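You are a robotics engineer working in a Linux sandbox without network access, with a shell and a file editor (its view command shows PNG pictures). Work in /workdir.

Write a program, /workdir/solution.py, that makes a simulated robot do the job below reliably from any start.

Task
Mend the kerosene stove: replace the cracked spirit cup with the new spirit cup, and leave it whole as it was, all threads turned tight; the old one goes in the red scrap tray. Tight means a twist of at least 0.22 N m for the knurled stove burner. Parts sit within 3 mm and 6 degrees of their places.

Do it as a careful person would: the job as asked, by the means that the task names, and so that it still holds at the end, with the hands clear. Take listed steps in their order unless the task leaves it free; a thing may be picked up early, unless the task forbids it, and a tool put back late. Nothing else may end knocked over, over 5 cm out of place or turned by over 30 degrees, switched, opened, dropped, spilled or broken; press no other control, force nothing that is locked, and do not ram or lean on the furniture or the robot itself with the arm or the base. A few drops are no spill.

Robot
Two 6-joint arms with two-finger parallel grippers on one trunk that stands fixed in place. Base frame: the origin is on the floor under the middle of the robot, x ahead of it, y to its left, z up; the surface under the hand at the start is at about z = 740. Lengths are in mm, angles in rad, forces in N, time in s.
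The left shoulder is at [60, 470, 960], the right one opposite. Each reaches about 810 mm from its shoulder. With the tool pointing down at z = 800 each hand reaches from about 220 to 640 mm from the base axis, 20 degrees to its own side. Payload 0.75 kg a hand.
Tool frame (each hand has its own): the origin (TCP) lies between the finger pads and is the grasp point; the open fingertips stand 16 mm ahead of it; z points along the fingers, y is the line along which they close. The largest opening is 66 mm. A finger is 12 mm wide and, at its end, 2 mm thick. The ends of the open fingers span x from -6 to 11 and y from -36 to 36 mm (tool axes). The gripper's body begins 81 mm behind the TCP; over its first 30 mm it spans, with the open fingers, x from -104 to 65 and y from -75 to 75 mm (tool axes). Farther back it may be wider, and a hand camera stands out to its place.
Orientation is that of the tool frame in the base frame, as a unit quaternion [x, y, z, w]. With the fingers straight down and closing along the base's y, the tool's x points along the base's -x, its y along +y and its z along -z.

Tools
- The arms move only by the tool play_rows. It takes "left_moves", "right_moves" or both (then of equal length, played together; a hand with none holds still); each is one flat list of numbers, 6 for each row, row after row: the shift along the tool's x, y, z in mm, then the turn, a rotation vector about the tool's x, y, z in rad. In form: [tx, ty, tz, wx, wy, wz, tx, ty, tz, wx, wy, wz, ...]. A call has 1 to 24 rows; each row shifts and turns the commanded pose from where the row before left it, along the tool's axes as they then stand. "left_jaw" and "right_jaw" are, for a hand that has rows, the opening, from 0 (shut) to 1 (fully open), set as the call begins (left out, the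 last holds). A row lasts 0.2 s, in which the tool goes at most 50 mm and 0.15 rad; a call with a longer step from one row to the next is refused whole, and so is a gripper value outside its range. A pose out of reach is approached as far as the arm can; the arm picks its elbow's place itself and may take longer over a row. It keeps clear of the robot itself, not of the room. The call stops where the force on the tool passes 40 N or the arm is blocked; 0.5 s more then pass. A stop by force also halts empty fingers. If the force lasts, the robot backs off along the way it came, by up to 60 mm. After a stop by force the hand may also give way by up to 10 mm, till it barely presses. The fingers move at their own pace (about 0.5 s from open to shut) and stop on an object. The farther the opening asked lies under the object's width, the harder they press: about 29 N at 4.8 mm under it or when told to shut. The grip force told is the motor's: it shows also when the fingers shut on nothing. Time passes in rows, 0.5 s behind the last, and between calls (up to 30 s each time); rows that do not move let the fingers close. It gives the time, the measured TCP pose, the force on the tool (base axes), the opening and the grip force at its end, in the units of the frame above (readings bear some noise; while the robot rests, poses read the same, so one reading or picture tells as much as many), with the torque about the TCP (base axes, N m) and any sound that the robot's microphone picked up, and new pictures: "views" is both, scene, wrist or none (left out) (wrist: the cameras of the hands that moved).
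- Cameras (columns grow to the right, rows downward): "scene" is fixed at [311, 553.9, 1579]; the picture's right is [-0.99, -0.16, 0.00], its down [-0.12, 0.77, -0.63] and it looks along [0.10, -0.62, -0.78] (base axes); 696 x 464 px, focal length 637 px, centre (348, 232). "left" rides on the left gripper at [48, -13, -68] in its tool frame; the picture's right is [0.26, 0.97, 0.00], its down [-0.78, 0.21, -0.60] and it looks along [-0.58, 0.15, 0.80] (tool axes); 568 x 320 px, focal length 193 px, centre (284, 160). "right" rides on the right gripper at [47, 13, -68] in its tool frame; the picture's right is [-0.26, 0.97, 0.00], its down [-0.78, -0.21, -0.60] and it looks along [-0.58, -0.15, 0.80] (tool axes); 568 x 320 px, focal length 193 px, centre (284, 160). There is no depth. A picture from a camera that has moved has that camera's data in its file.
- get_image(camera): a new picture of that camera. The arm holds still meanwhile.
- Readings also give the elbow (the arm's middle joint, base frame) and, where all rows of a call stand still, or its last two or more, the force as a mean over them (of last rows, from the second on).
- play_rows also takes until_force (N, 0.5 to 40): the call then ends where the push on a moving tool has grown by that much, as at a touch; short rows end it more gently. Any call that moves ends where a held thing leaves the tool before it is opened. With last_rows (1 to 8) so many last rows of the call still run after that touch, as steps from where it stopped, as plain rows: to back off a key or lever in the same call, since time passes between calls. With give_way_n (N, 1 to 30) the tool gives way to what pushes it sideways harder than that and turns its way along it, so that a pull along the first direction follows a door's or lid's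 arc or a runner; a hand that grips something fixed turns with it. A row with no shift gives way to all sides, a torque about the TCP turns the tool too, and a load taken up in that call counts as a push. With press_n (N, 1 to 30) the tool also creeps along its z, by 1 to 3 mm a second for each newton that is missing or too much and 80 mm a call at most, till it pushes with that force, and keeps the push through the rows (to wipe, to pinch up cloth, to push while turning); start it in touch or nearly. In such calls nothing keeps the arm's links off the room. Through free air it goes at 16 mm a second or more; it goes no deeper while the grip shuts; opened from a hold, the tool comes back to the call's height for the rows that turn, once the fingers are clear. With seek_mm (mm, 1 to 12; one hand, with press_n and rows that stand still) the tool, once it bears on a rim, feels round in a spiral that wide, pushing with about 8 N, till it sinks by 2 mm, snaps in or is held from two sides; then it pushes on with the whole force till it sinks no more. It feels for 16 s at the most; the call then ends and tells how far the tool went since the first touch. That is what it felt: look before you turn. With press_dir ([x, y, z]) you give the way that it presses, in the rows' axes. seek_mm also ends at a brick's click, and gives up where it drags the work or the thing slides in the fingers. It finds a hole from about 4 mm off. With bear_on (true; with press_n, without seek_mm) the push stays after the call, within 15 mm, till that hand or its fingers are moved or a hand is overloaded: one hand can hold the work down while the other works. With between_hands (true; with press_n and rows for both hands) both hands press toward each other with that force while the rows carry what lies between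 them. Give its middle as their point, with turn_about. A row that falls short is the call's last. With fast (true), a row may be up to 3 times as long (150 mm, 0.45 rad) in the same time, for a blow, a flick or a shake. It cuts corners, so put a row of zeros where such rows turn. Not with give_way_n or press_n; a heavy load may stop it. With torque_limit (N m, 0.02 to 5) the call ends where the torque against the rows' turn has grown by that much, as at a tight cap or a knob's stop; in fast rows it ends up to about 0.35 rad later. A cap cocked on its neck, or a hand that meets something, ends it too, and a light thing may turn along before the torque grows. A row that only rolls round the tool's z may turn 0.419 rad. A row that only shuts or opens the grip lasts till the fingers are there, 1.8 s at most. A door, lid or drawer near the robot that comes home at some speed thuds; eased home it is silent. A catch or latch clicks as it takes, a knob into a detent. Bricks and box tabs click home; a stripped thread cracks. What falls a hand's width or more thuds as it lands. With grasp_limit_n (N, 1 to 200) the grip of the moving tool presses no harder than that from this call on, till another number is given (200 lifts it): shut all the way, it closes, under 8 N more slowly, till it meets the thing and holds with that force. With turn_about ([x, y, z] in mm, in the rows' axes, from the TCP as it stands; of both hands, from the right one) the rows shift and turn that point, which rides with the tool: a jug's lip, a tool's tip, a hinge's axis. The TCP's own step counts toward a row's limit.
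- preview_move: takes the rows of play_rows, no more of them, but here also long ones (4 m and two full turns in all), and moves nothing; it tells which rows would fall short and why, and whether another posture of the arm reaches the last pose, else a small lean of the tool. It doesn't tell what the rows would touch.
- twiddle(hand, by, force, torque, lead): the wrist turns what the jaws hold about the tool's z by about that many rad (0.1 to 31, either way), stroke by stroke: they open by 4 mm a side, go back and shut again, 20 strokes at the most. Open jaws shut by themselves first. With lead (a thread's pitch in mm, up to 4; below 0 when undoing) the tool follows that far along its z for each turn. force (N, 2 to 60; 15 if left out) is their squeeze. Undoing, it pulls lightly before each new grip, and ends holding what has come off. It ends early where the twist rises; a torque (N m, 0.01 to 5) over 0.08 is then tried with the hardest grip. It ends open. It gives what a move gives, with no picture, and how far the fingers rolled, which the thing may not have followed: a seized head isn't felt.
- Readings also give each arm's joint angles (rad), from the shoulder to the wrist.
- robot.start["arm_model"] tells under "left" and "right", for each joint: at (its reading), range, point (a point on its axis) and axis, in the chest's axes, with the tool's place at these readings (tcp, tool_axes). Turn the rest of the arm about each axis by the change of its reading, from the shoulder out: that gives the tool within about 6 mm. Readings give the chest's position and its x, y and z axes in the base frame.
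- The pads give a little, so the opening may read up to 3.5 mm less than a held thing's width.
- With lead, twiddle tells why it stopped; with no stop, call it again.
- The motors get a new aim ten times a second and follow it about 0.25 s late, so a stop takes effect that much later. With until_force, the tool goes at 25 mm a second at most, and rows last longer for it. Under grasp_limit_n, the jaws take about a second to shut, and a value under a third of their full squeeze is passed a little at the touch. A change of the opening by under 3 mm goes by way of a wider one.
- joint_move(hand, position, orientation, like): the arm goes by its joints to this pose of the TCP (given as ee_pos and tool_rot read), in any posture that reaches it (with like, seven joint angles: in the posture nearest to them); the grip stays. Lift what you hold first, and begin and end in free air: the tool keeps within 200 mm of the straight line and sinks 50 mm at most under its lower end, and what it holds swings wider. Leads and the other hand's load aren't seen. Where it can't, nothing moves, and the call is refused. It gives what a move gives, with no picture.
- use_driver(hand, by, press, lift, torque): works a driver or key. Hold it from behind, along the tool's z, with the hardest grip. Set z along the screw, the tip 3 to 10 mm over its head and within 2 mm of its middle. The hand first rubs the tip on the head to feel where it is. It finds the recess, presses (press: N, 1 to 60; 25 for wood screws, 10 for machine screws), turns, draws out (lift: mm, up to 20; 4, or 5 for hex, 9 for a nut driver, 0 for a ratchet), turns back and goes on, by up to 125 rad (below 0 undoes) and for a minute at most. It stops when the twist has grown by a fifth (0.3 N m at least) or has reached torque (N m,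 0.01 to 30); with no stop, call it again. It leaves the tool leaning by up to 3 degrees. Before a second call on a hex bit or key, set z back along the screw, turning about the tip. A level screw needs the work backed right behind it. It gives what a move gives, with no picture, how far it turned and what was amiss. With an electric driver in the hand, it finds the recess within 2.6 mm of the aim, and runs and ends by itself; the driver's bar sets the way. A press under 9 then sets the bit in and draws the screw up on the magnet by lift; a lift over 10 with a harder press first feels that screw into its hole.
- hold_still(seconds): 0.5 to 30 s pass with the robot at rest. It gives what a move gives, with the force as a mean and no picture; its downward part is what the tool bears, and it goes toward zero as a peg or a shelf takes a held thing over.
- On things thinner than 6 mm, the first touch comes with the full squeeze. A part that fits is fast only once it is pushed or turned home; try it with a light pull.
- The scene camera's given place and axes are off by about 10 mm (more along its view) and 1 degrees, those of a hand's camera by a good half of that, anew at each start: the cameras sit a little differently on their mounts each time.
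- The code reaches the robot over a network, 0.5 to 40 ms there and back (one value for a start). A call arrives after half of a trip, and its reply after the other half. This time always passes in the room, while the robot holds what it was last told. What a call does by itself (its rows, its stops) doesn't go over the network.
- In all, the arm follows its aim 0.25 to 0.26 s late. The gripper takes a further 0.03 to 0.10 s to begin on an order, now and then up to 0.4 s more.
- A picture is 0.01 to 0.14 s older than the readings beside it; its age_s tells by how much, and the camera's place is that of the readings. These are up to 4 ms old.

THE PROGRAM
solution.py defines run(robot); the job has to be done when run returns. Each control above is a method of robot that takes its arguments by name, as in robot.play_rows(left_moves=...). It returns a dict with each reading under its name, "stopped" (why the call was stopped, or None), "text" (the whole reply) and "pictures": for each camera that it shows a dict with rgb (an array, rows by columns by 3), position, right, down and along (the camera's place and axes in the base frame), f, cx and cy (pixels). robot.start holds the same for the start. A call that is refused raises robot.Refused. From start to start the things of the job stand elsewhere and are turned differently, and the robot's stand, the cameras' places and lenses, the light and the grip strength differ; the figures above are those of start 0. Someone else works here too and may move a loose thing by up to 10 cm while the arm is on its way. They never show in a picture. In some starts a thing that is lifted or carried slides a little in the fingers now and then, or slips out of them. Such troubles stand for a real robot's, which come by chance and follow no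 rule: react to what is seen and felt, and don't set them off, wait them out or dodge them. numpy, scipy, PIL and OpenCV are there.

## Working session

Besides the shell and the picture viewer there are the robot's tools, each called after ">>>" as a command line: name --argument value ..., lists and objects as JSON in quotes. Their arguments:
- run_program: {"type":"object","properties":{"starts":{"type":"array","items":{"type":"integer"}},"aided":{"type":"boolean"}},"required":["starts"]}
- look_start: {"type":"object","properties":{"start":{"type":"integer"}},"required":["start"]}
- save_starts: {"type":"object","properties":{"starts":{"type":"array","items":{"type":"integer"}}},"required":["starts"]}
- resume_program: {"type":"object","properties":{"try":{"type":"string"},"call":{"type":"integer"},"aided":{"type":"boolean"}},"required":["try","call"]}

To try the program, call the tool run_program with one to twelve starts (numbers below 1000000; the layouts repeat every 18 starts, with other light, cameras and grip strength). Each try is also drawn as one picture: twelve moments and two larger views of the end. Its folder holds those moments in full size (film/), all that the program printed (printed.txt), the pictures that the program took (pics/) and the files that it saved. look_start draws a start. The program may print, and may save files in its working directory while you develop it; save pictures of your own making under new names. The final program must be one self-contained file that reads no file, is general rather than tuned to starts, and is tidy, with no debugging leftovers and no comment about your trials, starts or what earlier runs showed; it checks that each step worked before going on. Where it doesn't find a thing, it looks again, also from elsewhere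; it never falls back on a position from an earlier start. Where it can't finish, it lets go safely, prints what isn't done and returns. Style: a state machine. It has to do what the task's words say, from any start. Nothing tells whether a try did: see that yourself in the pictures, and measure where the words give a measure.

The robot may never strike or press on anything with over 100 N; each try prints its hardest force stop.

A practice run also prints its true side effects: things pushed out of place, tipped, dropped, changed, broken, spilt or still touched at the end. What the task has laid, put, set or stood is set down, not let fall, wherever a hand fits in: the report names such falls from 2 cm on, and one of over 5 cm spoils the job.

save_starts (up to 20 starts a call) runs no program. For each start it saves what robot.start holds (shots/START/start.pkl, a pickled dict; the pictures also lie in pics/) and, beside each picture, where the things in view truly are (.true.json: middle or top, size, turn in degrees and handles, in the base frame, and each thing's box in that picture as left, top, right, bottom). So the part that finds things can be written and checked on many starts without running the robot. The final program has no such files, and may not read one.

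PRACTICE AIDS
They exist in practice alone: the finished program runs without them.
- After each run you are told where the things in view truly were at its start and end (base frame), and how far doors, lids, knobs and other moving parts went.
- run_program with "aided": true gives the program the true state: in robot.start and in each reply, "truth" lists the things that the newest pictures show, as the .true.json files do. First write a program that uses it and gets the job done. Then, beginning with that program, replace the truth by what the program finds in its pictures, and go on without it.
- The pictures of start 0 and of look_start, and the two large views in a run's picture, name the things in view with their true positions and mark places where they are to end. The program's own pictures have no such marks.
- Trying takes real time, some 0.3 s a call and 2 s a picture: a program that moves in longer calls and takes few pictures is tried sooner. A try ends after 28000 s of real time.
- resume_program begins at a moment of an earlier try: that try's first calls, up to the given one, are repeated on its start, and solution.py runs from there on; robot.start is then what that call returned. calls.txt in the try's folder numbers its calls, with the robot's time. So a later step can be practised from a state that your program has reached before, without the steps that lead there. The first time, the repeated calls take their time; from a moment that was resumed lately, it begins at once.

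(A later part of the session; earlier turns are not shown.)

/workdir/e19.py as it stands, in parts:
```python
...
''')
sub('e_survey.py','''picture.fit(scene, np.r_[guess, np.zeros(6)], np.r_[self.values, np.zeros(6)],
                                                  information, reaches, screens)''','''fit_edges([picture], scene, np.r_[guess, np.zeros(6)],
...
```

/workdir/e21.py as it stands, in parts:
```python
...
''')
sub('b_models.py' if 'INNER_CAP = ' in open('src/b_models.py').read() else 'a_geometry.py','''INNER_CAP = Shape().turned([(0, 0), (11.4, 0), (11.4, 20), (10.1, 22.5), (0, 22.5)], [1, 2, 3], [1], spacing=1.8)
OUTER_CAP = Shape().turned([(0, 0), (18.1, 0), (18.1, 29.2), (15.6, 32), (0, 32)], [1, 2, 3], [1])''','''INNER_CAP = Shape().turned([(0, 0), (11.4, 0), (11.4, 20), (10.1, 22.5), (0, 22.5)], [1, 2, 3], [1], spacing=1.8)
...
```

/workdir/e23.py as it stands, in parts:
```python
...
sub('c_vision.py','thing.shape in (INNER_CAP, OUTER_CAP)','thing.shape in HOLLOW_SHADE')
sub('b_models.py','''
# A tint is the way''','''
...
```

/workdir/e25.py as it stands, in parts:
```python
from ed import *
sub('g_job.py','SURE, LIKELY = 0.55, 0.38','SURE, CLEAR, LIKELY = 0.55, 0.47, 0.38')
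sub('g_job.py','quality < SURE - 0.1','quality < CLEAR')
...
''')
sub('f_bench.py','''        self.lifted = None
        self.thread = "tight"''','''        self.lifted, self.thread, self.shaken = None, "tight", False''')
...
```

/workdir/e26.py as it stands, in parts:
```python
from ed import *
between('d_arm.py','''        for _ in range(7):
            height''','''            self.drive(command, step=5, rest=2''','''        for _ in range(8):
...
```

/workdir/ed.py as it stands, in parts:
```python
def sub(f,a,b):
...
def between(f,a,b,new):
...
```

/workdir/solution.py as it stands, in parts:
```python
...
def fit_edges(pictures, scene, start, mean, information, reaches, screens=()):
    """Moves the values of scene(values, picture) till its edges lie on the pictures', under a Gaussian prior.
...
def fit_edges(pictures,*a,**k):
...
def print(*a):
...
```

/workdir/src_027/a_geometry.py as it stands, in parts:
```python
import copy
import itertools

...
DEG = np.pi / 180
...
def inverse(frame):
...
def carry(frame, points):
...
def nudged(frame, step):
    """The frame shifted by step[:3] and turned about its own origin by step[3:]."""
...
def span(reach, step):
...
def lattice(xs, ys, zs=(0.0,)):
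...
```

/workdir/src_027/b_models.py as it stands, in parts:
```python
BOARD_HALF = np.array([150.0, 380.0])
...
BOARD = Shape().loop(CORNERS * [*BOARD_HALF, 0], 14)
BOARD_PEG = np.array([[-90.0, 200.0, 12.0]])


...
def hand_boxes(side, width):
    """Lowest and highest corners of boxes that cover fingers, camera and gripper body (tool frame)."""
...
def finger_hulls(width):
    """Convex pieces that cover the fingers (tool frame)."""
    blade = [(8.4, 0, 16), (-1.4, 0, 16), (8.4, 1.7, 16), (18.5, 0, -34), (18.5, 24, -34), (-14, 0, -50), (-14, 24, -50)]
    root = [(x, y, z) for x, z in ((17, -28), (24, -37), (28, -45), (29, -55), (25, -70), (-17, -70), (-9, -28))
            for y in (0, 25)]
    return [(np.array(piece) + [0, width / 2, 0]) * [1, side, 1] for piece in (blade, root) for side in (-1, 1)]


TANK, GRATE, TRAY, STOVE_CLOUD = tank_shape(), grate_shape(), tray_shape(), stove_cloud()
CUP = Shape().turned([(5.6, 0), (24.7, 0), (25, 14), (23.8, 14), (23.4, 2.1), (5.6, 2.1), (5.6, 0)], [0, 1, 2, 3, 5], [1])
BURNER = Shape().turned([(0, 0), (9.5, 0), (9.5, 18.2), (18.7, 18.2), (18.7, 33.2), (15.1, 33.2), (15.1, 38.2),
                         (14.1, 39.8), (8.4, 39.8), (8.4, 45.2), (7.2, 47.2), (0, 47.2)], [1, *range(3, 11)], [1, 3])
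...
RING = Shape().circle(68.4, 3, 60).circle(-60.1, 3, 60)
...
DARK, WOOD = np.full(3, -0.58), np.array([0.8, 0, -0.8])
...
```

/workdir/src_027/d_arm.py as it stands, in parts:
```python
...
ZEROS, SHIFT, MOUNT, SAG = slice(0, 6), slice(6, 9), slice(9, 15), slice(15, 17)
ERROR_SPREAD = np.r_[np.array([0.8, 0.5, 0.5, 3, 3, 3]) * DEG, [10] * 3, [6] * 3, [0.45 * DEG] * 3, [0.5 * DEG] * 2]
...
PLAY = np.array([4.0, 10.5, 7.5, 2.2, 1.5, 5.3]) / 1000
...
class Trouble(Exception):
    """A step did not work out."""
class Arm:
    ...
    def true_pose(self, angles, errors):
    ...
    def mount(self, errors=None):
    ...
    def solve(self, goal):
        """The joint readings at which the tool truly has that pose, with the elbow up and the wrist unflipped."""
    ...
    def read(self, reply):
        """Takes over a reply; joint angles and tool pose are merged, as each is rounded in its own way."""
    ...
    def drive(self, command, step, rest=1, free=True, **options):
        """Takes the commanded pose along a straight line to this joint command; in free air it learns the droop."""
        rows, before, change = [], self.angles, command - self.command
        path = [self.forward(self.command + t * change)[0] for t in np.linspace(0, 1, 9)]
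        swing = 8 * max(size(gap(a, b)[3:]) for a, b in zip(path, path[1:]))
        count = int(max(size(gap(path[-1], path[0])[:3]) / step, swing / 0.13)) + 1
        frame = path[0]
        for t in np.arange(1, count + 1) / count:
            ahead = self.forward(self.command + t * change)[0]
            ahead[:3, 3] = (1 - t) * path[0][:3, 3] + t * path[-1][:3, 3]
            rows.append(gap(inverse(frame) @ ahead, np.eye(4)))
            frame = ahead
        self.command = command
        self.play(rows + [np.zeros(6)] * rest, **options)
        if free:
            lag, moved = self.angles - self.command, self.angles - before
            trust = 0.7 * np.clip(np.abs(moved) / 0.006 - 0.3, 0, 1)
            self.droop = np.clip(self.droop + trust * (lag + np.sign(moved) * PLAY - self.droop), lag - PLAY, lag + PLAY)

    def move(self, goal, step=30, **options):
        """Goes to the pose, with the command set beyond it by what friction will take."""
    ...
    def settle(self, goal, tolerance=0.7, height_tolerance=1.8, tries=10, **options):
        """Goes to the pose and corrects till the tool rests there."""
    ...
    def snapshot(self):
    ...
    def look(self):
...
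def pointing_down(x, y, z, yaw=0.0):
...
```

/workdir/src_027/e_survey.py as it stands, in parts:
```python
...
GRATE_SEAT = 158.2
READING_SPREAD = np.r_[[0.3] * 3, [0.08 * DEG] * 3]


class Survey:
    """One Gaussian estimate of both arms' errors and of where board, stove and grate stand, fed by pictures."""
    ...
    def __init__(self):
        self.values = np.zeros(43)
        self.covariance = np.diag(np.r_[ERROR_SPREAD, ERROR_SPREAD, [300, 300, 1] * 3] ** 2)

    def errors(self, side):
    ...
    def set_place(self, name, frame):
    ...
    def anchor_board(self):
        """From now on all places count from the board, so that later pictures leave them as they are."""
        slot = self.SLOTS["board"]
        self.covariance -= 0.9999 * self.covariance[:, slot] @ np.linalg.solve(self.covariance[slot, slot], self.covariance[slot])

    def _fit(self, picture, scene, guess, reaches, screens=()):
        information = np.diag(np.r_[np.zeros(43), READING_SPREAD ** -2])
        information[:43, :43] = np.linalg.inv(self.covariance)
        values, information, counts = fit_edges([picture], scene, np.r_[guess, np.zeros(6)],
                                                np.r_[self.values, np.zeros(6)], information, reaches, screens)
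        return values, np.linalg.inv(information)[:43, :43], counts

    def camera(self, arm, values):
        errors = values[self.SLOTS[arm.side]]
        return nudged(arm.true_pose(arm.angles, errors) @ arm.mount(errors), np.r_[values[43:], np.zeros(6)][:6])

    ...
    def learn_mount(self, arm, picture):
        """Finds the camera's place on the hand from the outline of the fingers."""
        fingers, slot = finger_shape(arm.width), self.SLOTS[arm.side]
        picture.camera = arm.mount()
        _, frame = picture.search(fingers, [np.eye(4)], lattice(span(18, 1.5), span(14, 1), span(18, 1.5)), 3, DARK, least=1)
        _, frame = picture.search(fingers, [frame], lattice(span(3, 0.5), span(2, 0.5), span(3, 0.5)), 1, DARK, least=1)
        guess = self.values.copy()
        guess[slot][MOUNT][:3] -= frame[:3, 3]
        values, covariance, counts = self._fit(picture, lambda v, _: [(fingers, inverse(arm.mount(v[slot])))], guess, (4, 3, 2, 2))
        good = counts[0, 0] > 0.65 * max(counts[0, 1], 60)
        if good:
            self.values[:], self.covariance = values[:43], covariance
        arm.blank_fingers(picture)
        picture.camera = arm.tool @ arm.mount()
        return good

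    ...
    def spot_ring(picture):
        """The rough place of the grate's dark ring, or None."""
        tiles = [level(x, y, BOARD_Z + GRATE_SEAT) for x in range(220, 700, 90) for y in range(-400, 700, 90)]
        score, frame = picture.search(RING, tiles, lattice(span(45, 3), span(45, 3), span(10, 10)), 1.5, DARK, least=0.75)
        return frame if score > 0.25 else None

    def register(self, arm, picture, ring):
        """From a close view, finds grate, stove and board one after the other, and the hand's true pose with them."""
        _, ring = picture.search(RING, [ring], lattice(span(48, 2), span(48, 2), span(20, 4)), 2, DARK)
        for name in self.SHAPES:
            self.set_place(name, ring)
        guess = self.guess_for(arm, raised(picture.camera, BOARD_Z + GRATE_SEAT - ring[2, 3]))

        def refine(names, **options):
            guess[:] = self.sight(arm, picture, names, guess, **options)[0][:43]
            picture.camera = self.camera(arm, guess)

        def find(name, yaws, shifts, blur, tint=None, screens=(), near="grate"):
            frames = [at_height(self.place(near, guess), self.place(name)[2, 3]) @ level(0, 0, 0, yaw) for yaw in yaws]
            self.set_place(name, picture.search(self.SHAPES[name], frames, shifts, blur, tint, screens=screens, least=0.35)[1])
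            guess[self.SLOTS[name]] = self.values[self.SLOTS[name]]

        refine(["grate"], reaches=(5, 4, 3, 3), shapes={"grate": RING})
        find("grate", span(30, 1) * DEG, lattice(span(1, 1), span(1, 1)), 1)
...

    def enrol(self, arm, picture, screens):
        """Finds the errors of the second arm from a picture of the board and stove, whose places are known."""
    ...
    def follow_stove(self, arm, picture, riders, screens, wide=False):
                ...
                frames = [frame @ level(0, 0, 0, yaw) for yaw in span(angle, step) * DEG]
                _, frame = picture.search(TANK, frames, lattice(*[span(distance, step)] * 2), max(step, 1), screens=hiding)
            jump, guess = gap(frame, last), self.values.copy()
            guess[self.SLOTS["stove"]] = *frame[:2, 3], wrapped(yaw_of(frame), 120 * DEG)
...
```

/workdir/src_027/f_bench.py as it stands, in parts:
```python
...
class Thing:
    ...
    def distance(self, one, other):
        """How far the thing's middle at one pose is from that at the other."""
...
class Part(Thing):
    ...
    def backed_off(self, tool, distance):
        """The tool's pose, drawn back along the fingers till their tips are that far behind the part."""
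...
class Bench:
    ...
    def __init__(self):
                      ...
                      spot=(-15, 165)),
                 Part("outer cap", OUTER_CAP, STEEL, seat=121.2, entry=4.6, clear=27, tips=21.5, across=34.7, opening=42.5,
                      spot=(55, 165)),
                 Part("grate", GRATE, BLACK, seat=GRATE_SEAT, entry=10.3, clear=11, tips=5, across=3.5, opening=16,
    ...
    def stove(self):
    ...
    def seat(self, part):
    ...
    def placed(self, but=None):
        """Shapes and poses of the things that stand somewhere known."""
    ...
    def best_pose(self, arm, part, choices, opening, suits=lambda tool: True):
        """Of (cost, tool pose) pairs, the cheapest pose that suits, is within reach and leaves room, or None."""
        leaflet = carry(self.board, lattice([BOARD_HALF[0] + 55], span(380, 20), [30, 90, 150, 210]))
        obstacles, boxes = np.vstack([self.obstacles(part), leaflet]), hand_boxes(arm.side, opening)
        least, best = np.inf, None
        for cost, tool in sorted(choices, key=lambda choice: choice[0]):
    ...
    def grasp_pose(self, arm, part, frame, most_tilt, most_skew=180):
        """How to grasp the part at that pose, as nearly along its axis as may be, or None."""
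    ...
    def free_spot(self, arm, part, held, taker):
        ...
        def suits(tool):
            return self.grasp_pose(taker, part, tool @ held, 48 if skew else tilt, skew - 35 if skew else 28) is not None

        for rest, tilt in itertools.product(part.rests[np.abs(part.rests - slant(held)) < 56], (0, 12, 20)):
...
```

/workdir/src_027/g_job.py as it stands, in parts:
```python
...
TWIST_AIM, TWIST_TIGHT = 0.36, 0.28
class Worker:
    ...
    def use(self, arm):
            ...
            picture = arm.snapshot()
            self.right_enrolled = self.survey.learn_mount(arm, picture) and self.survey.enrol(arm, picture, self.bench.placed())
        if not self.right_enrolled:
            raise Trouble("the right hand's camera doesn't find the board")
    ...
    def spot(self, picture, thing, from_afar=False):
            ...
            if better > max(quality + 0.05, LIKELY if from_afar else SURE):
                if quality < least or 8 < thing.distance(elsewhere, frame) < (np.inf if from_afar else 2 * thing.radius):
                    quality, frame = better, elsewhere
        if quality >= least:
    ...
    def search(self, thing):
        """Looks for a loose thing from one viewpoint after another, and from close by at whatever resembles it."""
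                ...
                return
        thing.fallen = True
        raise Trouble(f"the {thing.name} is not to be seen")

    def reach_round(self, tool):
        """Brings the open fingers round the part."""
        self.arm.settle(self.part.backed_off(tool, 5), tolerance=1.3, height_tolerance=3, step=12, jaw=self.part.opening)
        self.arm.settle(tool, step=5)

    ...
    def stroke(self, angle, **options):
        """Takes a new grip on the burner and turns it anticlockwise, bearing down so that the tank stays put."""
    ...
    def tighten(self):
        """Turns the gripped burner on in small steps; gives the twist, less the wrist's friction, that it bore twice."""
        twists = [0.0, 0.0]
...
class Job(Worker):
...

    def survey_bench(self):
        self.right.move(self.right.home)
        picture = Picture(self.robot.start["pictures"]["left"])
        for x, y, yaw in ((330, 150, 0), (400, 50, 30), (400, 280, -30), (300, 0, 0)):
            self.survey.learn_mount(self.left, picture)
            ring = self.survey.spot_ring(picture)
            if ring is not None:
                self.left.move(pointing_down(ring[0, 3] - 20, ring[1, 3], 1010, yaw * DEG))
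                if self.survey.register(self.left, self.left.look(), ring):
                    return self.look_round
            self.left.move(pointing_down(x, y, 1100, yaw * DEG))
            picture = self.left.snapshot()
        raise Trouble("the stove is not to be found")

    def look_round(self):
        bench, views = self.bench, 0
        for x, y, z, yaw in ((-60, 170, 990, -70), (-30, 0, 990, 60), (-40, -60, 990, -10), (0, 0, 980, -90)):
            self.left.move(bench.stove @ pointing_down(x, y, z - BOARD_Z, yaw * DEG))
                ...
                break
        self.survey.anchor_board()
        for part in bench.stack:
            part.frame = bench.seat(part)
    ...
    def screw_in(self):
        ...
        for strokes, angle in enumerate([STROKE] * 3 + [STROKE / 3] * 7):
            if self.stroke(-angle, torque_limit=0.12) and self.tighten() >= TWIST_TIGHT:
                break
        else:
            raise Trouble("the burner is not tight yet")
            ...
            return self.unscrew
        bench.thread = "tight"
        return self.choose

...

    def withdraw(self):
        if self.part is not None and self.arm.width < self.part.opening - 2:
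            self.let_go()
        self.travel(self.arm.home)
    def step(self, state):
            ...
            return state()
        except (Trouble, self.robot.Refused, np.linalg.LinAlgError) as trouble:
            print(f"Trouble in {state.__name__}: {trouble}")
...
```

View /workdir/v/a.png

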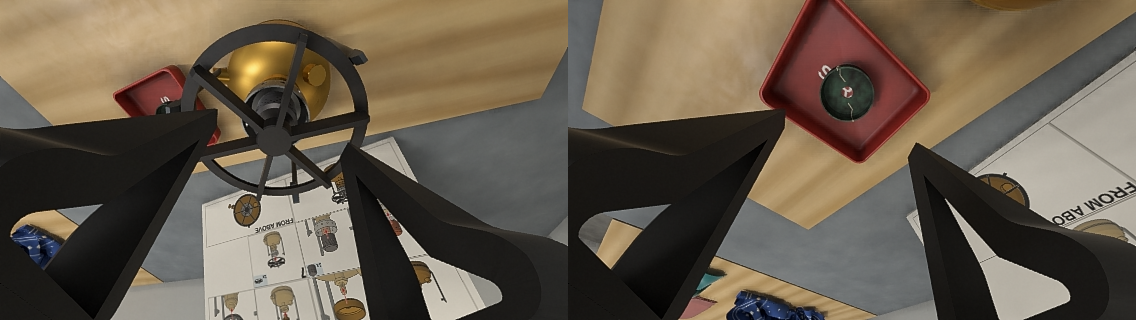

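```bash
cd /workdir && cat > e.py <<'EOF'
from ed import *
sub('a_geometry.py','import copy\n','''"""Mends a kerosene stove: swaps its cracked spirit cup for the new one and lays the old one in the scrap tray.

Grate, outer cap, inner cap, wind collar, burner and cup come off in turn and go back in the reverse order. All things
are found by fitting the edges of their shapes to the hand cameras' pictures, which also gives the arms' errors.

The state machine (class Job):

    survey_bench -> look_round -> choose
    choose       -> unscrew, take_off, pick_up, screw_in or inspect, by what is on the stove
    unscrew      -> take_off
    take_off     -> deliver
    pick_up      -> deliver
    deliver      -> put_aside, scrap or fit
    fit          -> locate
    put_aside, scrap, screw_in, locate -> choose
    inspect      -> the end
    any trouble  -> recover -> deliver while the part is still held, else locate

Lengths are in mm, angles in rad unless said otherwise, forces in N and twists in N m. A pose is a 4 x 4 matrix.
"""

import copy
''')
sub('b_models.py','''    blade = [(8.4, 0, 16), (-1.4, 0, 16), (8.4, 1.7, 16), (18.5, 0, -34), (18.5, 24, -34), (-14, 0, -50), (-14, 24, -50)]
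''','''    blade = [(8.4, 0, 16), (-1.4, 0, 16), (8.4, 1.7, 16),
             (18.5, 0, -34), (18.5, 24, -34), (-14, 0, -50), (-14, 24, -50)]
''')
sub('b_models.py','(5.6, 2.1), (5.6, 0)], [0, 1, 2, 3, 5], [1])','(5.6, 2.1), (5.6, 0)],\n                     [0, 1, 2, 3, 5], [1])')
sub('b_models.py','BOARD_PEG = np.array([[-90.0, 200.0, 12.0]])\n','''
# Points that a hand has to miss, in the board's frame: the peg on it and the leaflet that stands behind it.
BOARD_PEG = np.array([[-90.0, 200.0, 12.0]])
LEAFLET = lattice([BOARD_HALF[0] + 55], span(380, 20), [30, 90, 150, 210])
''')
sub('f_bench.py','''        leaflet = carry(self.board, lattice([BOARD_HALF[0] + 55], span(380, 20), [30, 90, 150, 210]))
        obstacles, boxes = np.vstack([self.obstacles(part), leaflet]), hand_boxes(arm.side, opening)
''','''        obstacles, boxes = np.vstack([self.obstacles(part), carry(self.board, LEAFLET)]), hand_boxes(arm.side, opening)
''')
sub('d_arm.py','''            self.droop = np.clip(self.droop + trust * (lag + np.sign(moved) * PLAY - self.droop), lag - PLAY, lag + PLAY)
''','''            droop = self.droop + trust * (lag + np.sign(moved) * PLAY - self.droop)
            self.droop = np.clip(droop, lag - PLAY, lag + PLAY)
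''')
sub('e_survey.py','''        self.covariance -= 0.9999 * self.covariance[:, slot] @ np.linalg.solve(self.covariance[slot, slot], self.covariance[slot])
''','''        gain = np.linalg.solve(self.covariance[slot, slot], self.covariance[slot])
        self.covariance -= 0.9999 * self.covariance[:, slot] @ gain
''')
sub('e_survey.py','''        self.values = np.zeros(43)
        self.covariance = np.diag(np.r_[ERROR_SPREAD, ERROR_SPREAD, [300, 300, 1] * 3] ** 2)
''','''        self.values, self.covariance = np.zeros(UNKNOWNS), np.diag(PRIOR_SPREAD ** 2)

    def forget(self):
        self.values[:], self.covariance = 0, np.diag(PRIOR_SPREAD ** 2)
''')
sub('e_survey.py','''READING_SPREAD = np.r_[[0.3] * 3, [0.08 * DEG] * 3]
''','''READING_SPREAD = np.r_[[0.3] * 3, [0.08 * DEG] * 3]
PRIOR_SPREAD = np.r_[ERROR_SPREAD, ERROR_SPREAD, [300, 300, 1] * 3]
UNKNOWNS = len(PRIOR_SPREAD)
''')
between('e_survey.py','    def _fit(','    def camera(','''    def _fit(self, picture, scene, guess, reaches, screens=()):
        """Fits the scene; six more values at the end stand for the noise of this one reading."""
        information = np.diag(np.r_[np.zeros(UNKNOWNS), READING_SPREAD ** -2])
        information[:UNKNOWNS, :UNKNOWNS] = np.linalg.inv(self.covariance)
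        values, information, counts = fit_edges([picture], scene, np.r_[guess, np.zeros(6)],
                                                np.r_[self.values, np.zeros(6)], information, reaches, screens)
        return values, np.linalg.inv(information)[:UNKNOWNS, :UNKNOWNS], counts

''')
between('e_survey.py','        _, frame = picture.search(fingers, [np.eye(4)]','        good = counts[0, 0] > 0.65','''        wide, near = lattice(span(18, 1.5), span(14, 1), span(18, 1.5)), lattice(span(3, 0.5), span(2, 0.5), span(3, 0.5))
        _, frame = picture.search(fingers, [np.eye(4)], wide, 3, DARK, least=1)
        _, frame = picture.search(fingers, [frame], near, 1, DARK, least=1)
        guess = self.values.copy()
        guess[slot][MOUNT][:3] -= frame[:3, 3]

        def scene(values, _):
            return [(fingers, inverse(arm.mount(values[slot])))]

        values, covariance, counts = self._fit(picture, scene, guess, (4, 3, 2, 2))
''')
sub('e_survey.py','''        wide, near = lattice(span(18, 1.5), span(14, 1), span(18, 1.5)), lattice(span(3, 0.5), span(2, 0.5), span(3, 0.5))
''','''        wide = lattice(span(18, 1.5), span(14, 1), span(18, 1.5))
        near = lattice(span(3, 0.5), span(2, 0.5), span(3, 0.5))
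''')
sub('e_survey.py','''        score, frame = picture.search(RING, tiles, lattice(span(45, 3), span(45, 3), span(10, 10)), 1.5, DARK, least=0.75)
''','''        shifts = lattice(span(45, 3), span(45, 3), span(10, 10))
        score, frame = picture.search(RING, tiles, shifts, 1.5, DARK, least=0.75)
''')
sub('e_survey.py','''            self.set_place(name, picture.search(self.SHAPES[name], frames, shifts, blur, tint, screens=screens, least=0.35)[1])
''','''            _, frame = picture.search(self.SHAPES[name], frames, shifts, blur, tint, screens=screens, least=0.35)
            self.set_place(name, frame)
''')
sub('e_survey.py','''                _, frame = picture.search(TANK, frames, lattice(*[span(distance, step)] * 2), max(step, 1), screens=hiding)
''','''                shifts = lattice(span(distance, step), span(distance, step))
                _, frame = picture.search(TANK, frames, shifts, max(step, 1), screens=hiding)
''')
f='/workdir/src/e_survey.py'; s=open(f).read()
s=s.replace('[:43]','[:UNKNOWNS]').replace('values[43:]','values[UNKNOWNS:]').replace('def refine(names','def polish(names').replace('        refine([','        polish([')
s=s.replace('''        return nudged(arm.true_pose(arm.angles, errors) @ arm.mount(errors), np.r_[values[UNKNOWNS:], np.zeros(6)][:6])
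''','''        noise = np.r_[values[UNKNOWNS:], np.zeros(6)][:6]
        return nudged(arm.true_pose(arm.angles, errors) @ arm.mount(errors), noise)
''')
open(f,'w').write(s)
sub('f_bench.py','''tips=21.5, across=34.7, opening=42.5,
                      spot=(55, 165)),''','''tips=21.5, across=34.7,
                      opening=42.5, spot=(55, 165)),''')
sub('f_bench.py','''            return self.grasp_pose(taker, part, tool @ held, 48 if skew else tilt, skew - 35 if skew else 28) is not None
''','''            limits = (48, skew - 35) if skew else (tilt, 28)
            return self.grasp_pose(taker, part, tool @ held, *limits) is not None
''')
sub('g_job.py','''            self.right_enrolled = self.survey.learn_mount(arm, picture) and self.survey.enrol(arm, picture, self.bench.placed())
''','''            self.right_enrolled = (self.survey.learn_mount(arm, picture)
                                   and self.survey.enrol(arm, picture, self.bench.placed()))
''')
sub('g_job.py','''                if quality < least or 8 < thing.distance(elsewhere, frame) < (np.inf if from_afar else 2 * thing.radius):
''','''                farthest = np.inf if from_afar else 2 * thing.radius
                if quality < least or 8 < thing.distance(elsewhere, frame) < farthest:
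''')
sub('g_job.py','''        self.arm.settle(self.part.backed_off(tool, 5), tolerance=1.3, height_tolerance=3, step=12, jaw=self.part.opening)
''','''        behind = self.part.backed_off(tool, 5)
        self.arm.settle(behind, tolerance=1.3, height_tolerance=3, step=12, jaw=self.part.opening)
''')
sub('g_job.py','''"""Turns the gripped burner on in small steps; gives the twist, less the wrist's friction, that it bore twice."""''','''"""Turns the gripped burner on in small steps; gives the twist, less friction, that it has borne twice."""''')
sub('g_job.py','''        thing.fallen = True
        raise Trouble(f"the {thing.name} is not to be seen")''','''        thing.fallen = thing is not self.bench.tray
        raise Trouble(f"the {thing.name} is not to be seen")''')
sub('g_job.py','''            if self.stroke(-angle, torque_limit=0.12) and self.tighten() >= TWIST_TIGHT:
                break
''','''            twist = self.tighten() if self.stroke(-angle, torque_limit=0.12) else 0.0
            if twist >= TWIST_TIGHT:
                break
''')
sub('g_job.py','''        bench.thread = "tight"
        return self.choose''','''        print(f"The burner is tight with {twist:.2f} N m.")
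        bench.thread = "tight"
        return self.choose''')
sub('g_job.py','np.linalg.LinAlgError','ValueError')
between('g_job.py','    def survey_bench(self):','    def look_round','''    def survey_bench(self):
        """Finds stove and board, from one viewpoint after another."""
        self.survey.forget()
        self.right.move(self.right.home)
        for x, y, yaw in ((330, 150, 0), (400, 50, 30), (400, 280, -30), (300, 0, 0)):
            picture = self.left.snapshot()
            self.survey.learn_mount(self.left, picture)
            ring = self.survey.spot_ring(picture)
            if ring is not None:
                self.left.move(pointing_down(ring[0, 3] - 20, ring[1, 3], 1010, yaw * DEG))
                if self.survey.register(self.left, self.left.look(), ring):
                    return self.look_round
            self.left.move(pointing_down(x, y, 1100, yaw * DEG))
        raise Trouble("the stove is not to be found")

''')
sub('g_job.py','''    def look_round(self):
''','''    def look_round(self):
        """Checks and sharpens the survey with views from other sides."""
''')
sub('g_job.py','''        self.survey.anchor_board()
''','''        if views < 2:
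            raise Trouble("other views don't bear out the stove's place")
        self.survey.anchor_board()
''')
for n,d in dict(choose="Picks the next step from what is on the stove and in the tray.",
  unscrew="Turns the burner off its thread and sees that it has risen.",
  take_off="Lifts the topmost part off the stove.",
  pick_up="Picks up a loose part, after a fresh look at it.",
  deliver="Decides where the held part goes.",
  put_aside="Sets the held part down on a free spot of the board and sees where it stands.",
  scrap="Sets the cracked cup down in the tray, after a fresh look at the tray.",
  fit="Lowers the held part onto its seat.",
  screw_in="Turns the burner down its thread till the measured twist is enough.").items():
    sub('g_job.py',f'    def {n}(self):\n',f'    def {n}(self):\n        """{d}"""\n')
sub('g_job.py','    def withdraw(self):\n','    def withdraw(self):\n        """Takes the hand clear."""\n')
EOF
python3 e.py && cat > final.py <<'EOF'
import glob
open('solution.py','w').write('\n\n\n'.join(open(f).read().strip('\n') for f in sorted(glob.glob('src/[a-g]_*.py')))+'\n')
EOF
python3 final.py && awk 'length>120{print FNR": "length": "$0}' solution.py; python3 unused.py solution.py; python3 -c "import solution; print('ok')"; wc -l solution.py; grep -n -i -E "start|trial|run |debug|pickle|open\(" solution.py; grep -n "43" solution.py
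```

```text
unused ['_', 'run']
undefined ['trouble']
ok
1751 solution.py
129:    def line(self, start, end, count):
130:        way = np.subtract(end, start)
131:        return self._add(start + np.outer((np.arange(count) + 0.5) / count, way), way / size(way))
134:        for start, end in zip(corners, np.roll(corners, -1, axis=0)):
135:            self.line(start, end, int(size(end - start) / spacing))
267:    """Tip corners of one finger, and the ways in which its edges run back from them (tool frame)."""
276:        for start, end, count in ((outer + 28 * outer_way, outer + 2 * outer_way, 14),
279:            shape.line(*(start, end)[::side], count)
468:        """The best of the poses that start from the search's leading hits and from the expected pose.
489:def fit_edges(pictures, scene, start, mean, information, reaches, screens=()):
494:    values = np.array(start, float)
565:        model = robot.start["arm_model"][side]
566:        chest = pose(robot.start["chest position"], np.transpose(robot.start["chest axes"]))
578:        self.read(robot.start)
1231:        start, change, obstacles = arm.tool, arm.solve(arm.drawn_in(goal)) - arm.angles, self.obstacles()
1232:        shares = np.linspace(0, 1, 2 + int(size(gap(goal, start)[:2]) / 15 + abs(change[5]) / 0.15))
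1234:        for z in max(start[2, 3], goal[2, 3]) + np.arange(0, 260, 6):
1235:            ends = [arm.drawn_in(at_height(frame, z)) for frame in (start, goal)]
798:             "grate": slice(40, 43)}
```

>>> run_program --starts '[300,301,302,303,304,305,306,307,308,309,310,311]'

```text
start 300: the program ran to its end; ended at 770 s after 515 calls; force stops 0; side effects: none; picture: runs/028_start300/film.png
truly, at the start (base frame, mm): new spirit cup middle [288.0, -96.0, 756.0], turned 47.0 degrees; steel wind collar middle [404.0, 30.0, 880.0], turned -90.0 degrees; perforated outer cap middle [404.0, 30.0, 886.0], turned -90.0 degrees; black pan grate middle [404.0, 30.0, 915.0], turned -90.0 degrees; knurled stove burner middle [404.0, 30.0, 859.0], turned -90.0 degrees; cracked spirit cup middle [404.0, 30.0, 840.0], turned -90.0 degrees; kero scrap top [444.0, -160.0, 753.0], turned -90.0 degrees; brass stove tank middle [409.0, 18.0, 833.0], turned -90.0 degrees; red scrap tray middle [444.0, -160.0, 763.0], turned -90.0 degrees; kerosene stove board middle [379.0, 30.0, 750.0], turned -90.0 degrees; kerosene stove leaflet middle [685.0, 2.0, 873.0], turned -94.0 degrees
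truly, at the end (base frame, mm): new spirit cup middle [402.0, 34.0, 840.0], turned -103.0 degrees; steel wind collar middle [402.0, 34.0, 880.0], turned -89.0 degrees; perforated outer cap middle [402.0, 33.0, 886.0], turned -88.0 degrees; black pan grate middle [401.0, 34.0, 915.0], turned -90.0 degrees; cracked spirit cup middle [445.0, -158.0, 760.0], turned -58.0 degrees; kero scrap top [444.0, -160.0, 753.0], turned -90.0 degrees; red scrap tray middle [444.0, -160.0, 763.0], turned -90.0 degrees
Trouble in pick_up: the left hand can't reach [ 276.  -93. 1085.]
The burner is tight with 0.40 N m.
The stove is mended and the cracked cup lies in the tray.

start 301: the program ran to its end; ended at 1076 s after 606 calls; force stops 0; side effects: none; picture: runs/028_start301/film.png
truly, at the start (base frame, mm): new spirit cup middle [331.0, 31.0, 756.0], turned -168.0 degrees; steel wind collar middle [404.0, 230.0, 880.0], turned -90.0 degrees; perforated outer cap middle [404.0, 230.0, 886.0], turned -90.0 degrees; black pan grate middle [404.0, 230.0, 915.0], turned -90.0 degrees; knurled stove burner middle [404.0, 230.0, 859.0], turned -90.0 degrees; cracked spirit cup middle [404.0, 230.0, 840.0], turned -90.0 degrees; kero scrap top [444.0, 40.0, 753.0], turned -90.0 degrees; red scrap tray middle [444.0, 40.0, 763.0], turned -90.0 degrees; brass stove tank middle [408.0, 218.0, 833.0], turned -90.0 degrees; kerosene stove board middle [379.0, 230.0, 750.0], turned -90.0 degrees; kerosene stove leaflet middle [656.0, 238.0, 873.0], turned -90.0 degrees
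truly, at the end (base frame, mm): new spirit cup middle [402.0, 231.0, 840.0], turned -169.0 degrees; steel wind collar middle [402.0, 231.0, 880.0], turned -85.0 degrees; perforated outer cap middle [402.0, 231.0, 886.0], turned -90.0 degrees; black pan grate middle [401.0, 231.0, 915.0], turned -91.0 degrees; knurled stove burner middle [402.0, 231.0, 859.0], turned 137.0 degrees; cracked spirit cup middle [445.0, 37.0, 760.0], turned -59.0 degrees; kero scrap top [444.0, 39.0, 753.0], turned -90.0 degrees; teal pack towel middle [415.0, -512.0, 761.0], its own corners [[511.0, -431.0, 741.0], [486.0, -505.0, 741.0], [375.0, -614.0, 758.0], [432.0, -441.0, 747.0]], 22% lying open; brass stove tank middle [407.0, 219.0, 833.0], turned -91.0 degrees; kerosene stove board middle [379.0, 230.0, 750.0], turned -90.0 degrees
The burner is tight with 0.41 N m.
Trouble in fit: stopped in row 9 (left hand): the held thing left the tool; the commanded pose is now the measured one
Trouble in locate: the wind collar is not to be seen
The stove is mended and the cracked cup lies in the tray.

start 302: the program ran to its end; ended at 779 s after 502 calls; force stops 0; side effects: none; picture: runs/028_start302/film.png
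truly, at the start (base frame, mm): new spirit cup middle [340.0, -136.0, 756.0], turned 95.0 degrees; steel wind collar middle [404.0, 80.0, 880.0], turned -90.0 degrees; perforated outer cap middle [404.0, 80.0, 886.0], turned -90.0 degrees; black pan grate middle [404.0, 80.0, 915.0], turned -90.0 degrees; knurled stove burner middle [404.0, 80.0, 859.0], turned -90.0 degrees; cracked spirit cup middle [404.0, 80.0, 840.0], turned -90.0 degrees; kero scrap top [444.0, -110.0, 753.0], turned -90.0 degrees; brass stove tank middle [409.0, 68.0, 833.0], turned -90.0 degrees; kerosene stove board middle [379.0, 80.0, 750.0], turned -90.0 degrees; red scrap tray middle [444.0, -110.0, 763.0], turned -90.0 degrees; kerosene stove leaflet middle [681.0, 17.0, 873.0], turned -85.0 degrees
truly, at the end (base frame, mm): new spirit cup middle [399.0, 85.0, 840.0], turned -104.0 degrees; steel wind collar middle [399.0, 86.0, 880.0], turned -87.0 degrees; perforated outer cap middle [399.0, 86.0, 886.0], turned -87.0 degrees; black pan grate middle [399.0, 85.0, 915.0], turned -89.0 degrees; knurled stove burner middle [399.0, 86.0, 859.0], turned 144.0 degrees; cracked spirit cup middle [444.0, -110.0, 760.0], turned -59.0 degrees; kero scrap top [444.0, -111.0, 753.0], turned -90.0 degrees; teal pack towel middle [415.0, -662.0, 761.0], its own corners [[511.0, -581.0, 741.0], [486.0, -655.0, 741.0], [375.0, -764.0, 758.0], [432.0, -591.0, 747.0]], 22% lying open
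The burner is tight with 0.36 N m.
Trouble in fit: stopped in row 7 (left hand): the held thing left the tool; the commanded pose is now the measured one
The stove is mended and the cracked cup lies in the tray.

start 303: the program ran to its end; ended at 731 s after 433 calls; force stops 0; side effects: kero old cup was dropped, not set down; picture: runs/028_start303/film.png
truly, at the start (base frame, mm): new spirit cup middle [307.0, -100.0, 756.0], turned 3.0 degrees; steel wind collar middle [454.0, 130.0, 880.0], turned -90.0 degrees; perforated outer cap middle [454.0, 130.0, 886.0], turned -90.0 degrees; black pan grate middle [454.0, 130.0, 915.0], turned -90.0 degrees; knurled stove burner middle [454.0, 130.0, 859.0], turned -90.0 degrees; cracked spirit cup middle [454.0, 130.0, 840.0], turned -90.0 degrees; kero scrap top [456.0, -46.0, 753.0], turned 101.0 degrees; brass stove tank middle [459.0, 118.0, 833.0], turned -90.0 degrees; red scrap tray middle [456.0, -46.0, 763.0], turned 101.0 degrees; kerosene stove board middle [429.0, 130.0, 750.0], turned -90.0 degrees
truly, at the end (base frame, mm): new spirit cup middle [307.0, -100.0, 756.0], turned 3.0 degrees; steel wind collar middle [320.0, 422.0, 760.0], turned -91.0 degrees; copper inner cap middle [409.0, 300.0, 760.0], turned -76.0 degrees; perforated outer cap middle [489.0, 290.0, 765.0], turned -67.0 degrees; black pan grate middle [459.0, 426.0, 757.0], turned -90.0 degrees; knurled stove burner middle [344.0, 270.0, 772.0], turned -133.0 degrees; cracked spirit cup middle [532.0, 177.0, 756.0], turned 37.0 degrees; kero scrap top [456.0, -46.0, 753.0], turned 101.0 degrees; teal pack towel middle [465.0, -612.0, 761.0], its own corners [[561.0, -531.0, 741.0], [536.0, -605.0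, 741.0], [425.0, -714.0, 758.0], [482.0, -541.0, 747.0]], 22% lying open
Trouble in take_off: the outer cap has slipped
Trouble in recover: stopped in row 1 (left hand): the held thing left the tool; the commanded pose is now the measured one
Trouble in put_aside: stopped in row 2 (left hand): the held thing left the tool; the commanded pose is now the measured one
Trouble in pick_up: no hand gets at the cracked cup
Trouble in pick_up: no hand gets at the cracked cup
Trouble in pick_up: no hand gets at the cracked cup
Trouble in pick_up: no hand gets at the cracked cup
Trouble in pick_up: no hand gets at the cracked cup
Trouble in pick_up: no hand gets at the cracked cup
Trouble in pick_up: no hand gets at the cracked cup
Trouble in pick_up: no hand gets at the cracked cup
Trouble in pick_up: no hand gets at the cracked cup
Trouble in pick_up: no hand gets at the cracked cup
Trouble in pick_up: no hand gets at the cracked cup
Trouble in pick_up: no hand gets at the cracked cup
Trouble in pick_up: no hand gets at the cracked cup
Not done: the new cup is not fitted; the burner is not fitted; the wind collar is not fitted; the inner cap is not fitted; the outer cap is not fitted; the grate is not fitted; the burner is not tight; the cracked cup is not in the tray.

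start 304: the program ran to its end; ended at 739 s after 472 calls; force stops 0; side effects: none; picture: runs/028_start304/film.png
truly, at the start (base frame, mm): new spirit cup middle [366.0, -41.0, 756.0], turned -177.0 degrees; steel wind collar middle [454.0, 180.0, 880.0], turned -90.0 degrees; perforated outer cap middle [454.0, 180.0, 886.0], turned -90.0 degrees; black pan grate middle [454.0, 180.0, 915.0], turned -90.0 degrees; cracked spirit cup middle [454.0, 180.0, 840.0], turned -90.0 degrees; kero scrap top [494.0, -10.0, 753.0], turned -90.0 degrees; red scrap tray middle [494.0, -10.0, 763.0], turned -90.0 degrees; brass stove tank middle [458.0, 168.0, 833.0], turned -90.0 degrees; kerosene stove board middle [429.0, 180.0, 750.0], turned -90.0 degrees
truly, at the end (base frame, mm): new spirit cup middle [449.0, 184.0, 840.0], turned -177.0 degrees; steel wind collar middle [448.0, 185.0, 880.0], turned -87.0 degrees; perforated outer cap middle [450.0, 185.0, 886.0], turned -87.0 degrees; black pan grate middle [450.0, 184.0, 915.0], turned -90.0 degrees; knurled stove burner middle [449.0, 184.0, 859.0], turned 142.0 degrees; cracked spirit cup middle [495.0, -7.0, 760.0], turned 152.0 degrees; kero scrap top [494.0, -10.0, 753.0], turned -90.0 degrees; teal pack towel middle [465.0, -562.0, 761.0], its own corners [[561.0, -481.0, 741.0], [536.0, -555.0, 741.0], [425.0, -664.0, 758.0], [482.0, -491.0, 747.0]], 22% lying open; brass stove tank middle [454.0, 172.0, 833.0], turned -90.0 degrees
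The burner is tight with 0.33 N m.
The stove is mended and the cracked cup lies in the tray.

start 305: the program ran to its end; ended at 731 s after 491 calls; force stops 0; side effects: none; picture: runs/028_start305/film.png
truly, at the start (base frame, mm): new spirit cup middle [333.0, 118.0, 756.0], turned 62.0 degrees; steel wind collar middle [454.0, 130.0, 880.0], turned -90.0 degrees; perforated outer cap middle [454.0, 130.0, 886.0], turned -90.0 degrees; black pan grate middle [454.0, 130.0, 915.0], turned -90.0 degrees; knurled stove burner middle [454.0, 130.0, 859.0], turned -90.0 degrees; cracked spirit cup middle [454.0, 130.0, 840.0], turned -90.0 degrees; kero scrap top [443.0, -46.0, 753.0], turned -109.0 degrees; red scrap tray middle [443.0, -46.0, 763.0], turned -109.0 degrees; brass stove tank middle [459.0, 118.0, 833.0], turned -90.0 degrees; kerosene stove board middle [429.0, 130.0, 750.0], turned -90.0 degrees
truly, at the end (base frame, mm): new spirit cup middle [452.0, 132.0, 840.0], turned 163.0 degrees; steel wind collar middle [452.0, 132.0, 880.0], turned -87.0 degrees; perforated outer cap middle [451.0, 132.0, 886.0], turned -89.0 degrees; black pan grate middle [452.0, 131.0, 915.0], turned -90.0 degrees; knurled stove burner middle [452.0, 132.0, 859.0], turned 163.0 degrees; cracked spirit cup middle [443.0, -44.0, 760.0], turned -43.0 degrees; kero scrap top [443.0, -46.0, 753.0], turned -109.0 degrees; teal pack towel middle [465.0, -612.0, 761.0], its own corners [[561.0, -531.0, 741.0], [536.0, -605.0, 741.0], [425.0, -714.0, 758.0], [482.0, -541.0, 747.0]], 22% lying open
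The burner is tight with 0.41 N m.
Trouble in fit: something keeps the left hand from its place
The stove is mended and the cracked cup lies in the tray.

start 306: the program ran to its end; ended at 842 s after 571 calls; force stops 0; side effects: none; picture: runs/028_start306/film.png
truly, at the start (base frame, mm): new spirit cup middle [343.0, -71.0, 756.0], turned -125.0 degrees; steel wind collar middle [404.0, 130.0, 880.0], turned -90.0 degrees; perforated outer cap middle [404.0, 130.0, 886.0], turned -90.0 degrees; black pan grate middle [404.0, 130.0, 915.0], turned -90.0 degrees; knurled stove burner middle [404.0, 130.0, 859.0], turned -90.0 degrees; cracked spirit cup middle [404.0, 130.0, 840.0], turned -90.0 degrees; kero scrap top [444.0, -60.0, 753.0], turned -90.0 degrees; red scrap tray middle [444.0, -60.0, 763.0], turned -90.0 degrees; brass stove tank middle [408.0, 118.0, 833.0], turned -90.0 degrees; kerosene stove board middle [379.0, 130.0, 750.0], turned -90.0 degrees
truly, at the end (base frame, mm): new spirit cup middle [400.0, 133.0, 840.0], turned -77.0 degrees; steel wind collar middle [399.0, 134.0, 880.0], turned -85.0 degrees; perforated outer cap middle [400.0, 134.0, 886.0], turned -80.0 degrees; black pan grate middle [401.0, 132.0, 915.0], turned -90.0 degrees; knurled stove burner middle [400.0, 133.0, 859.0], turned 143.0 degrees; cracked spirit cup middle [442.0, -59.0, 760.0], turned -57.0 degrees; kero scrap top [444.0, -60.0, 753.0], turned -90.0 degrees; teal pack towel middle [415.0, -612.0, 761.0], its own corners [[511.0, -531.0, 741.0], [486.0, -605.0, 741.0], [375.0, -714.0, 758.0], [432.0, -541.0, 747.0]], 22% lying open
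Trouble in take_off: something keeps the left hand from its place
The burner is tight with 0.39 N m.
Trouble in fit: stopped in row 8 (left hand): the held thing left the tool; the commanded pose is now the measured one
The stove is mended and the cracked cup lies in the tray.

start 307: the program ran to its end; ended at 744 s after 492 calls; force stops 0; side effects: none; picture: runs/028_start307/film.png
truly, at the start (base frame, mm): new spirit cup middle [316.0, 118.0, 756.0], turned 47.0 degrees; steel wind collar middle [454.0, 230.0, 880.0], turned -90.0 degrees; perforated outer cap middle [454.0, 230.0, 886.0], turned -90.0 degrees; black pan grate middle [454.0, 230.0, 915.0], turned -90.0 degrees; knurled stove burner middle [454.0, 230.0, 859.0], turned -90.0 degrees; cracked spirit cup middle [454.0, 230.0, 840.0], turned -90.0 degrees; kero scrap top [447.0, 47.0, 753.0], turned 86.0 degrees; brass stove tank middle [459.0, 218.0, 833.0], turned -90.0 degrees; kerosene stove board middle [429.0, 230.0, 750.0], turned -90.0 degrees; red scrap tray middle [447.0, 47.0, 763.0], turned 86.0 degrees
truly, at the end (base frame, mm): new spirit cup middle [450.0, 233.0, 840.0], turned 57.0 degrees; steel wind collar middle [451.0, 232.0, 880.0], turned -87.0 degrees; perforated outer cap middle [450.0, 232.0, 886.0], turned -81.0 degrees; black pan grate middle [451.0, 233.0, 915.0], turned -90.0 degrees; knurled stove burner middle [450.0, 232.0, 859.0], turned 140.0 degrees; cracked spirit cup middle [446.0, 47.0, 760.0], turned -78.0 degrees; kero scrap top [447.0, 47.0, 753.0], turned 86.0 degrees; teal pack towel middle [465.0, -512.0, 761.0], its own corners [[561.0, -431.0, 741.0], [536.0, -505.0, 741.0], [425.0, -614.0, 758.0], [482.0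, -441.0, 747.0]], 22% lying open; brass stove tank middle [455.0, 220.0, 833.0], turned -90.0 degrees; kerosene stove board middle [429.0, 230.0, 750.0], turned -90.0 degrees
Trouble in scrap: stopped in row 4 (left hand): the held thing left the tool; the commanded pose is now the measured one
The burner is tight with 0.34 N m.
The stove is mended and the cracked cup lies in the tray.

start 308: the program ran to its end; ended at 789 s after 531 calls; force stops 0; side effects: none; picture: runs/028_start308/film.png
truly, at the start (base frame, mm): new spirit cup middle [318.0, -124.0, 756.0], turned -145.0 degrees; steel wind collar middle [454.0, 80.0, 880.0], turned -90.0 degrees; perforated outer cap middle [454.0, 80.0, 886.0], turned -90.0 degrees; black pan grate middle [454.0, 80.0, 915.0], turned -90.0 degrees; knurled stove burner middle [454.0, 80.0, 859.0], turned -90.0 degrees; cracked spirit cup middle [454.0, 80.0, 840.0], turned -90.0 degrees; kero scrap top [494.0, -110.0, 753.0], turned -90.0 degrees; brass stove tank middle [458.0, 68.0, 833.0], turned -90.0 degrees; kerosene stove board middle [429.0, 80.0, 750.0], turned -90.0 degrees; red scrap tray middle [494.0, -110.0, 763.0], turned -90.0 degrees
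truly, at the end (base frame, mm): new spirit cup middle [452.0, 84.0, 840.0], turned -73.0 degrees; steel wind collar middle [452.0, 85.0, 880.0], turned -89.0 degrees; perforated outer cap middle [452.0, 85.0, 886.0], turned -81.0 degrees; black pan grate middle [453.0, 83.0, 915.0], turned -90.0 degrees; knurled stove burner middle [452.0, 84.0, 859.0], turned 153.0 degrees; cracked spirit cup middle [494.0, -109.0, 760.0], turned -59.0 degrees; kero scrap top [494.0, -110.0, 753.0], turned -90.0 degrees
The burner is tight with 0.36 N m.
The stove is mended and the cracked cup lies in the tray.

start 309: the program ran to its end; ended at 680 s after 454 calls; force stops 0; side effects: none; picture: runs/028_start309/film.png
truly, at the start (base frame, mm): new spirit cup middle [302.0, -50.0, 756.0], turned -7.0 degrees; steel wind collar middle [454.0, 180.0, 880.0], turned -90.0 degrees; perforated outer cap middle [454.0, 180.0, 886.0], turned -90.0 degrees; black pan grate middle [454.0, 180.0, 915.0], turned -90.0 degrees; cracked spirit cup middle [454.0, 180.0, 840.0], turned -90.0 degrees; kero scrap top [494.0, -10.0, 753.0], turned -90.0 degrees; red scrap tray middle [494.0, -10.0, 763.0], turned -90.0 degrees; brass stove tank middle [459.0, 168.0, 833.0], turned -90.0 degrees; kerosene stove board middle [429.0, 180.0, 750.0], turned -90.0 degrees
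truly, at the end (base frame, mm): new spirit cup middle [451.0, 182.0, 840.0], turned -1.0 degrees; steel wind collar middle [451.0, 182.0, 880.0], turned -86.0 degrees; perforated outer cap middle [451.0, 181.0, 886.0], turned -86.0 degrees; black pan grate middle [453.0, 181.0, 915.0], turned -89.0 degrees; knurled stove burner middle [452.0, 182.0, 859.0], turned 141.0 degrees; cracked spirit cup middle [495.0, -7.0, 760.0], turned -73.0 degrees; kero scrap top [494.0, -10.0, 753.0], turned -90.0 degrees; teal pack towel middle [465.0, -562.0, 761.0], its own corners [[561.0, -481.0, 741.0], [536.0, -555.0, 741.0], [425.0, -664.0, 758.0], [482.0, -491.0, 747.0]], 22% lying open; brass stove tank middle [457.0, 170.0, 833.0], turned -89.0 degrees; kerosene stove board middle [429.0, 180.0, 750.0], turned -90.0 degrees
The burner is tight with 0.38 N m.
The stove is mended and the cracked cup lies in the tray.

start 310: the program ran to its end; ended at 713 s after 470 calls; force stops 0; side effects: none; picture: runs/028_start310/film.png
truly, at the start (base frame, mm): new spirit cup middle [287.0, 98.0, 756.0], turned -99.0 degrees; steel wind collar middle [404.0, 130.0, 880.0], turned -90.0 degrees; perforated outer cap middle [404.0, 130.0, 886.0], turned -90.0 degrees; black pan grate middle [404.0, 130.0, 915.0], turned -90.0 degrees; knurled stove burner middle [404.0, 130.0, 859.0], turned -90.0 degrees; cracked spirit cup middle [404.0, 130.0, 840.0], turned -90.0 degrees; kero scrap top [360.0, -69.0, 753.0], turned 76.0 degrees; red scrap tray middle [360.0, -69.0, 763.0], turned 76.0 degrees; brass stove tank middle [409.0, 118.0, 833.0], turned -90.0 degrees; kerosene stove board middle [379.0, 130.0, 750.0], turned -90.0 degrees
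truly, at the end (base frame, mm): new spirit cup middle [401.0, 136.0, 840.0], turned 47.0 degrees; steel wind collar middle [401.0, 135.0, 880.0], turned -86.0 degrees; perforated outer cap middle [401.0, 134.0, 886.0], turned -80.0 degrees; black pan grate middle [400.0, 135.0, 915.0], turned -90.0 degrees; knurled stove burner middle [401.0, 135.0, 859.0], turned 146.0 degrees; cracked spirit cup middle [367.0, -73.0, 760.0], turned -102.0 degrees; kero scrap top [360.0, -69.0, 753.0], turned 76.0 degrees; teal pack towel middle [415.0, -612.0, 761.0], its own corners [[511.0, -531.0, 741.0], [486.0, -605.0, 741.0], [375.0, -714.0, 758.0], [432.0, -541.0, 747.0]], 22% lying open; brass stove tank middle [405.0, 123.0, 833.0], turned -91.0 degrees
Trouble in fit: stopped in row 7 (left hand): the held thing left the tool; the commanded pose is now the measured one
The burner is tight with 0.37 N m.
The stove is mended and the cracked cup lies in the tray.

start 311: the program ran to its end; ended at 704 s after 466 calls; force stops 0; side effects: none; picture: runs/028_start311/film.png
truly, at the start (base frame, mm): new spirit cup middle [283.0, 4.0, 756.0], turned -109.0 degrees; steel wind collar middle [404.0, 230.0, 880.0], turned -90.0 degrees; perforated outer cap middle [404.0, 230.0, 886.0], turned -90.0 degrees; black pan grate middle [404.0, 230.0, 915.0], turned -90.0 degrees; knurled stove burner middle [404.0, 230.0, 859.0], turned -90.0 degrees; cracked spirit cup middle [404.0, 230.0, 840.0], turned -90.0 degrees; kero scrap top [408.0, 64.0, 753.0], turned 7.0 degrees; red scrap tray middle [408.0, 64.0, 763.0], turned 7.0 degrees; brass stove tank middle [409.0, 218.0, 833.0], turned -90.0 degrees; kerosene stove board middle [379.0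, 230.0, 750.0], turned -90.0 degrees
truly, at the end (base frame, mm): black pan grate middle [395.0, 241.0, 915.0], turned -90.0 degrees; cracked spirit cup middle [408.0, 63.0, 760.0], turned -150.0 degrees; kero scrap top [409.0, 63.0, 753.0], turned 6.0 degrees; brass stove tank middle [400.0, 228.0, 833.0], turned -90.0 degrees; teal pack towel middle [415.0, -512.0, 761.0], its own corners [[511.0, -431.0, 741.0], [486.0, -505.0, 741.0], [375.0, -614.0, 758.0], [432.0, -441.0, 747.0]], 22% lying open; kerosene stove board middle [379.0, 230.0, 750.0], turned -90.0 degrees
Trouble in pick_up: something keeps the left hand from its place
The burner is tight with 0.38 N m.
The stove is mended and the cracked cup lies in the tray.
```

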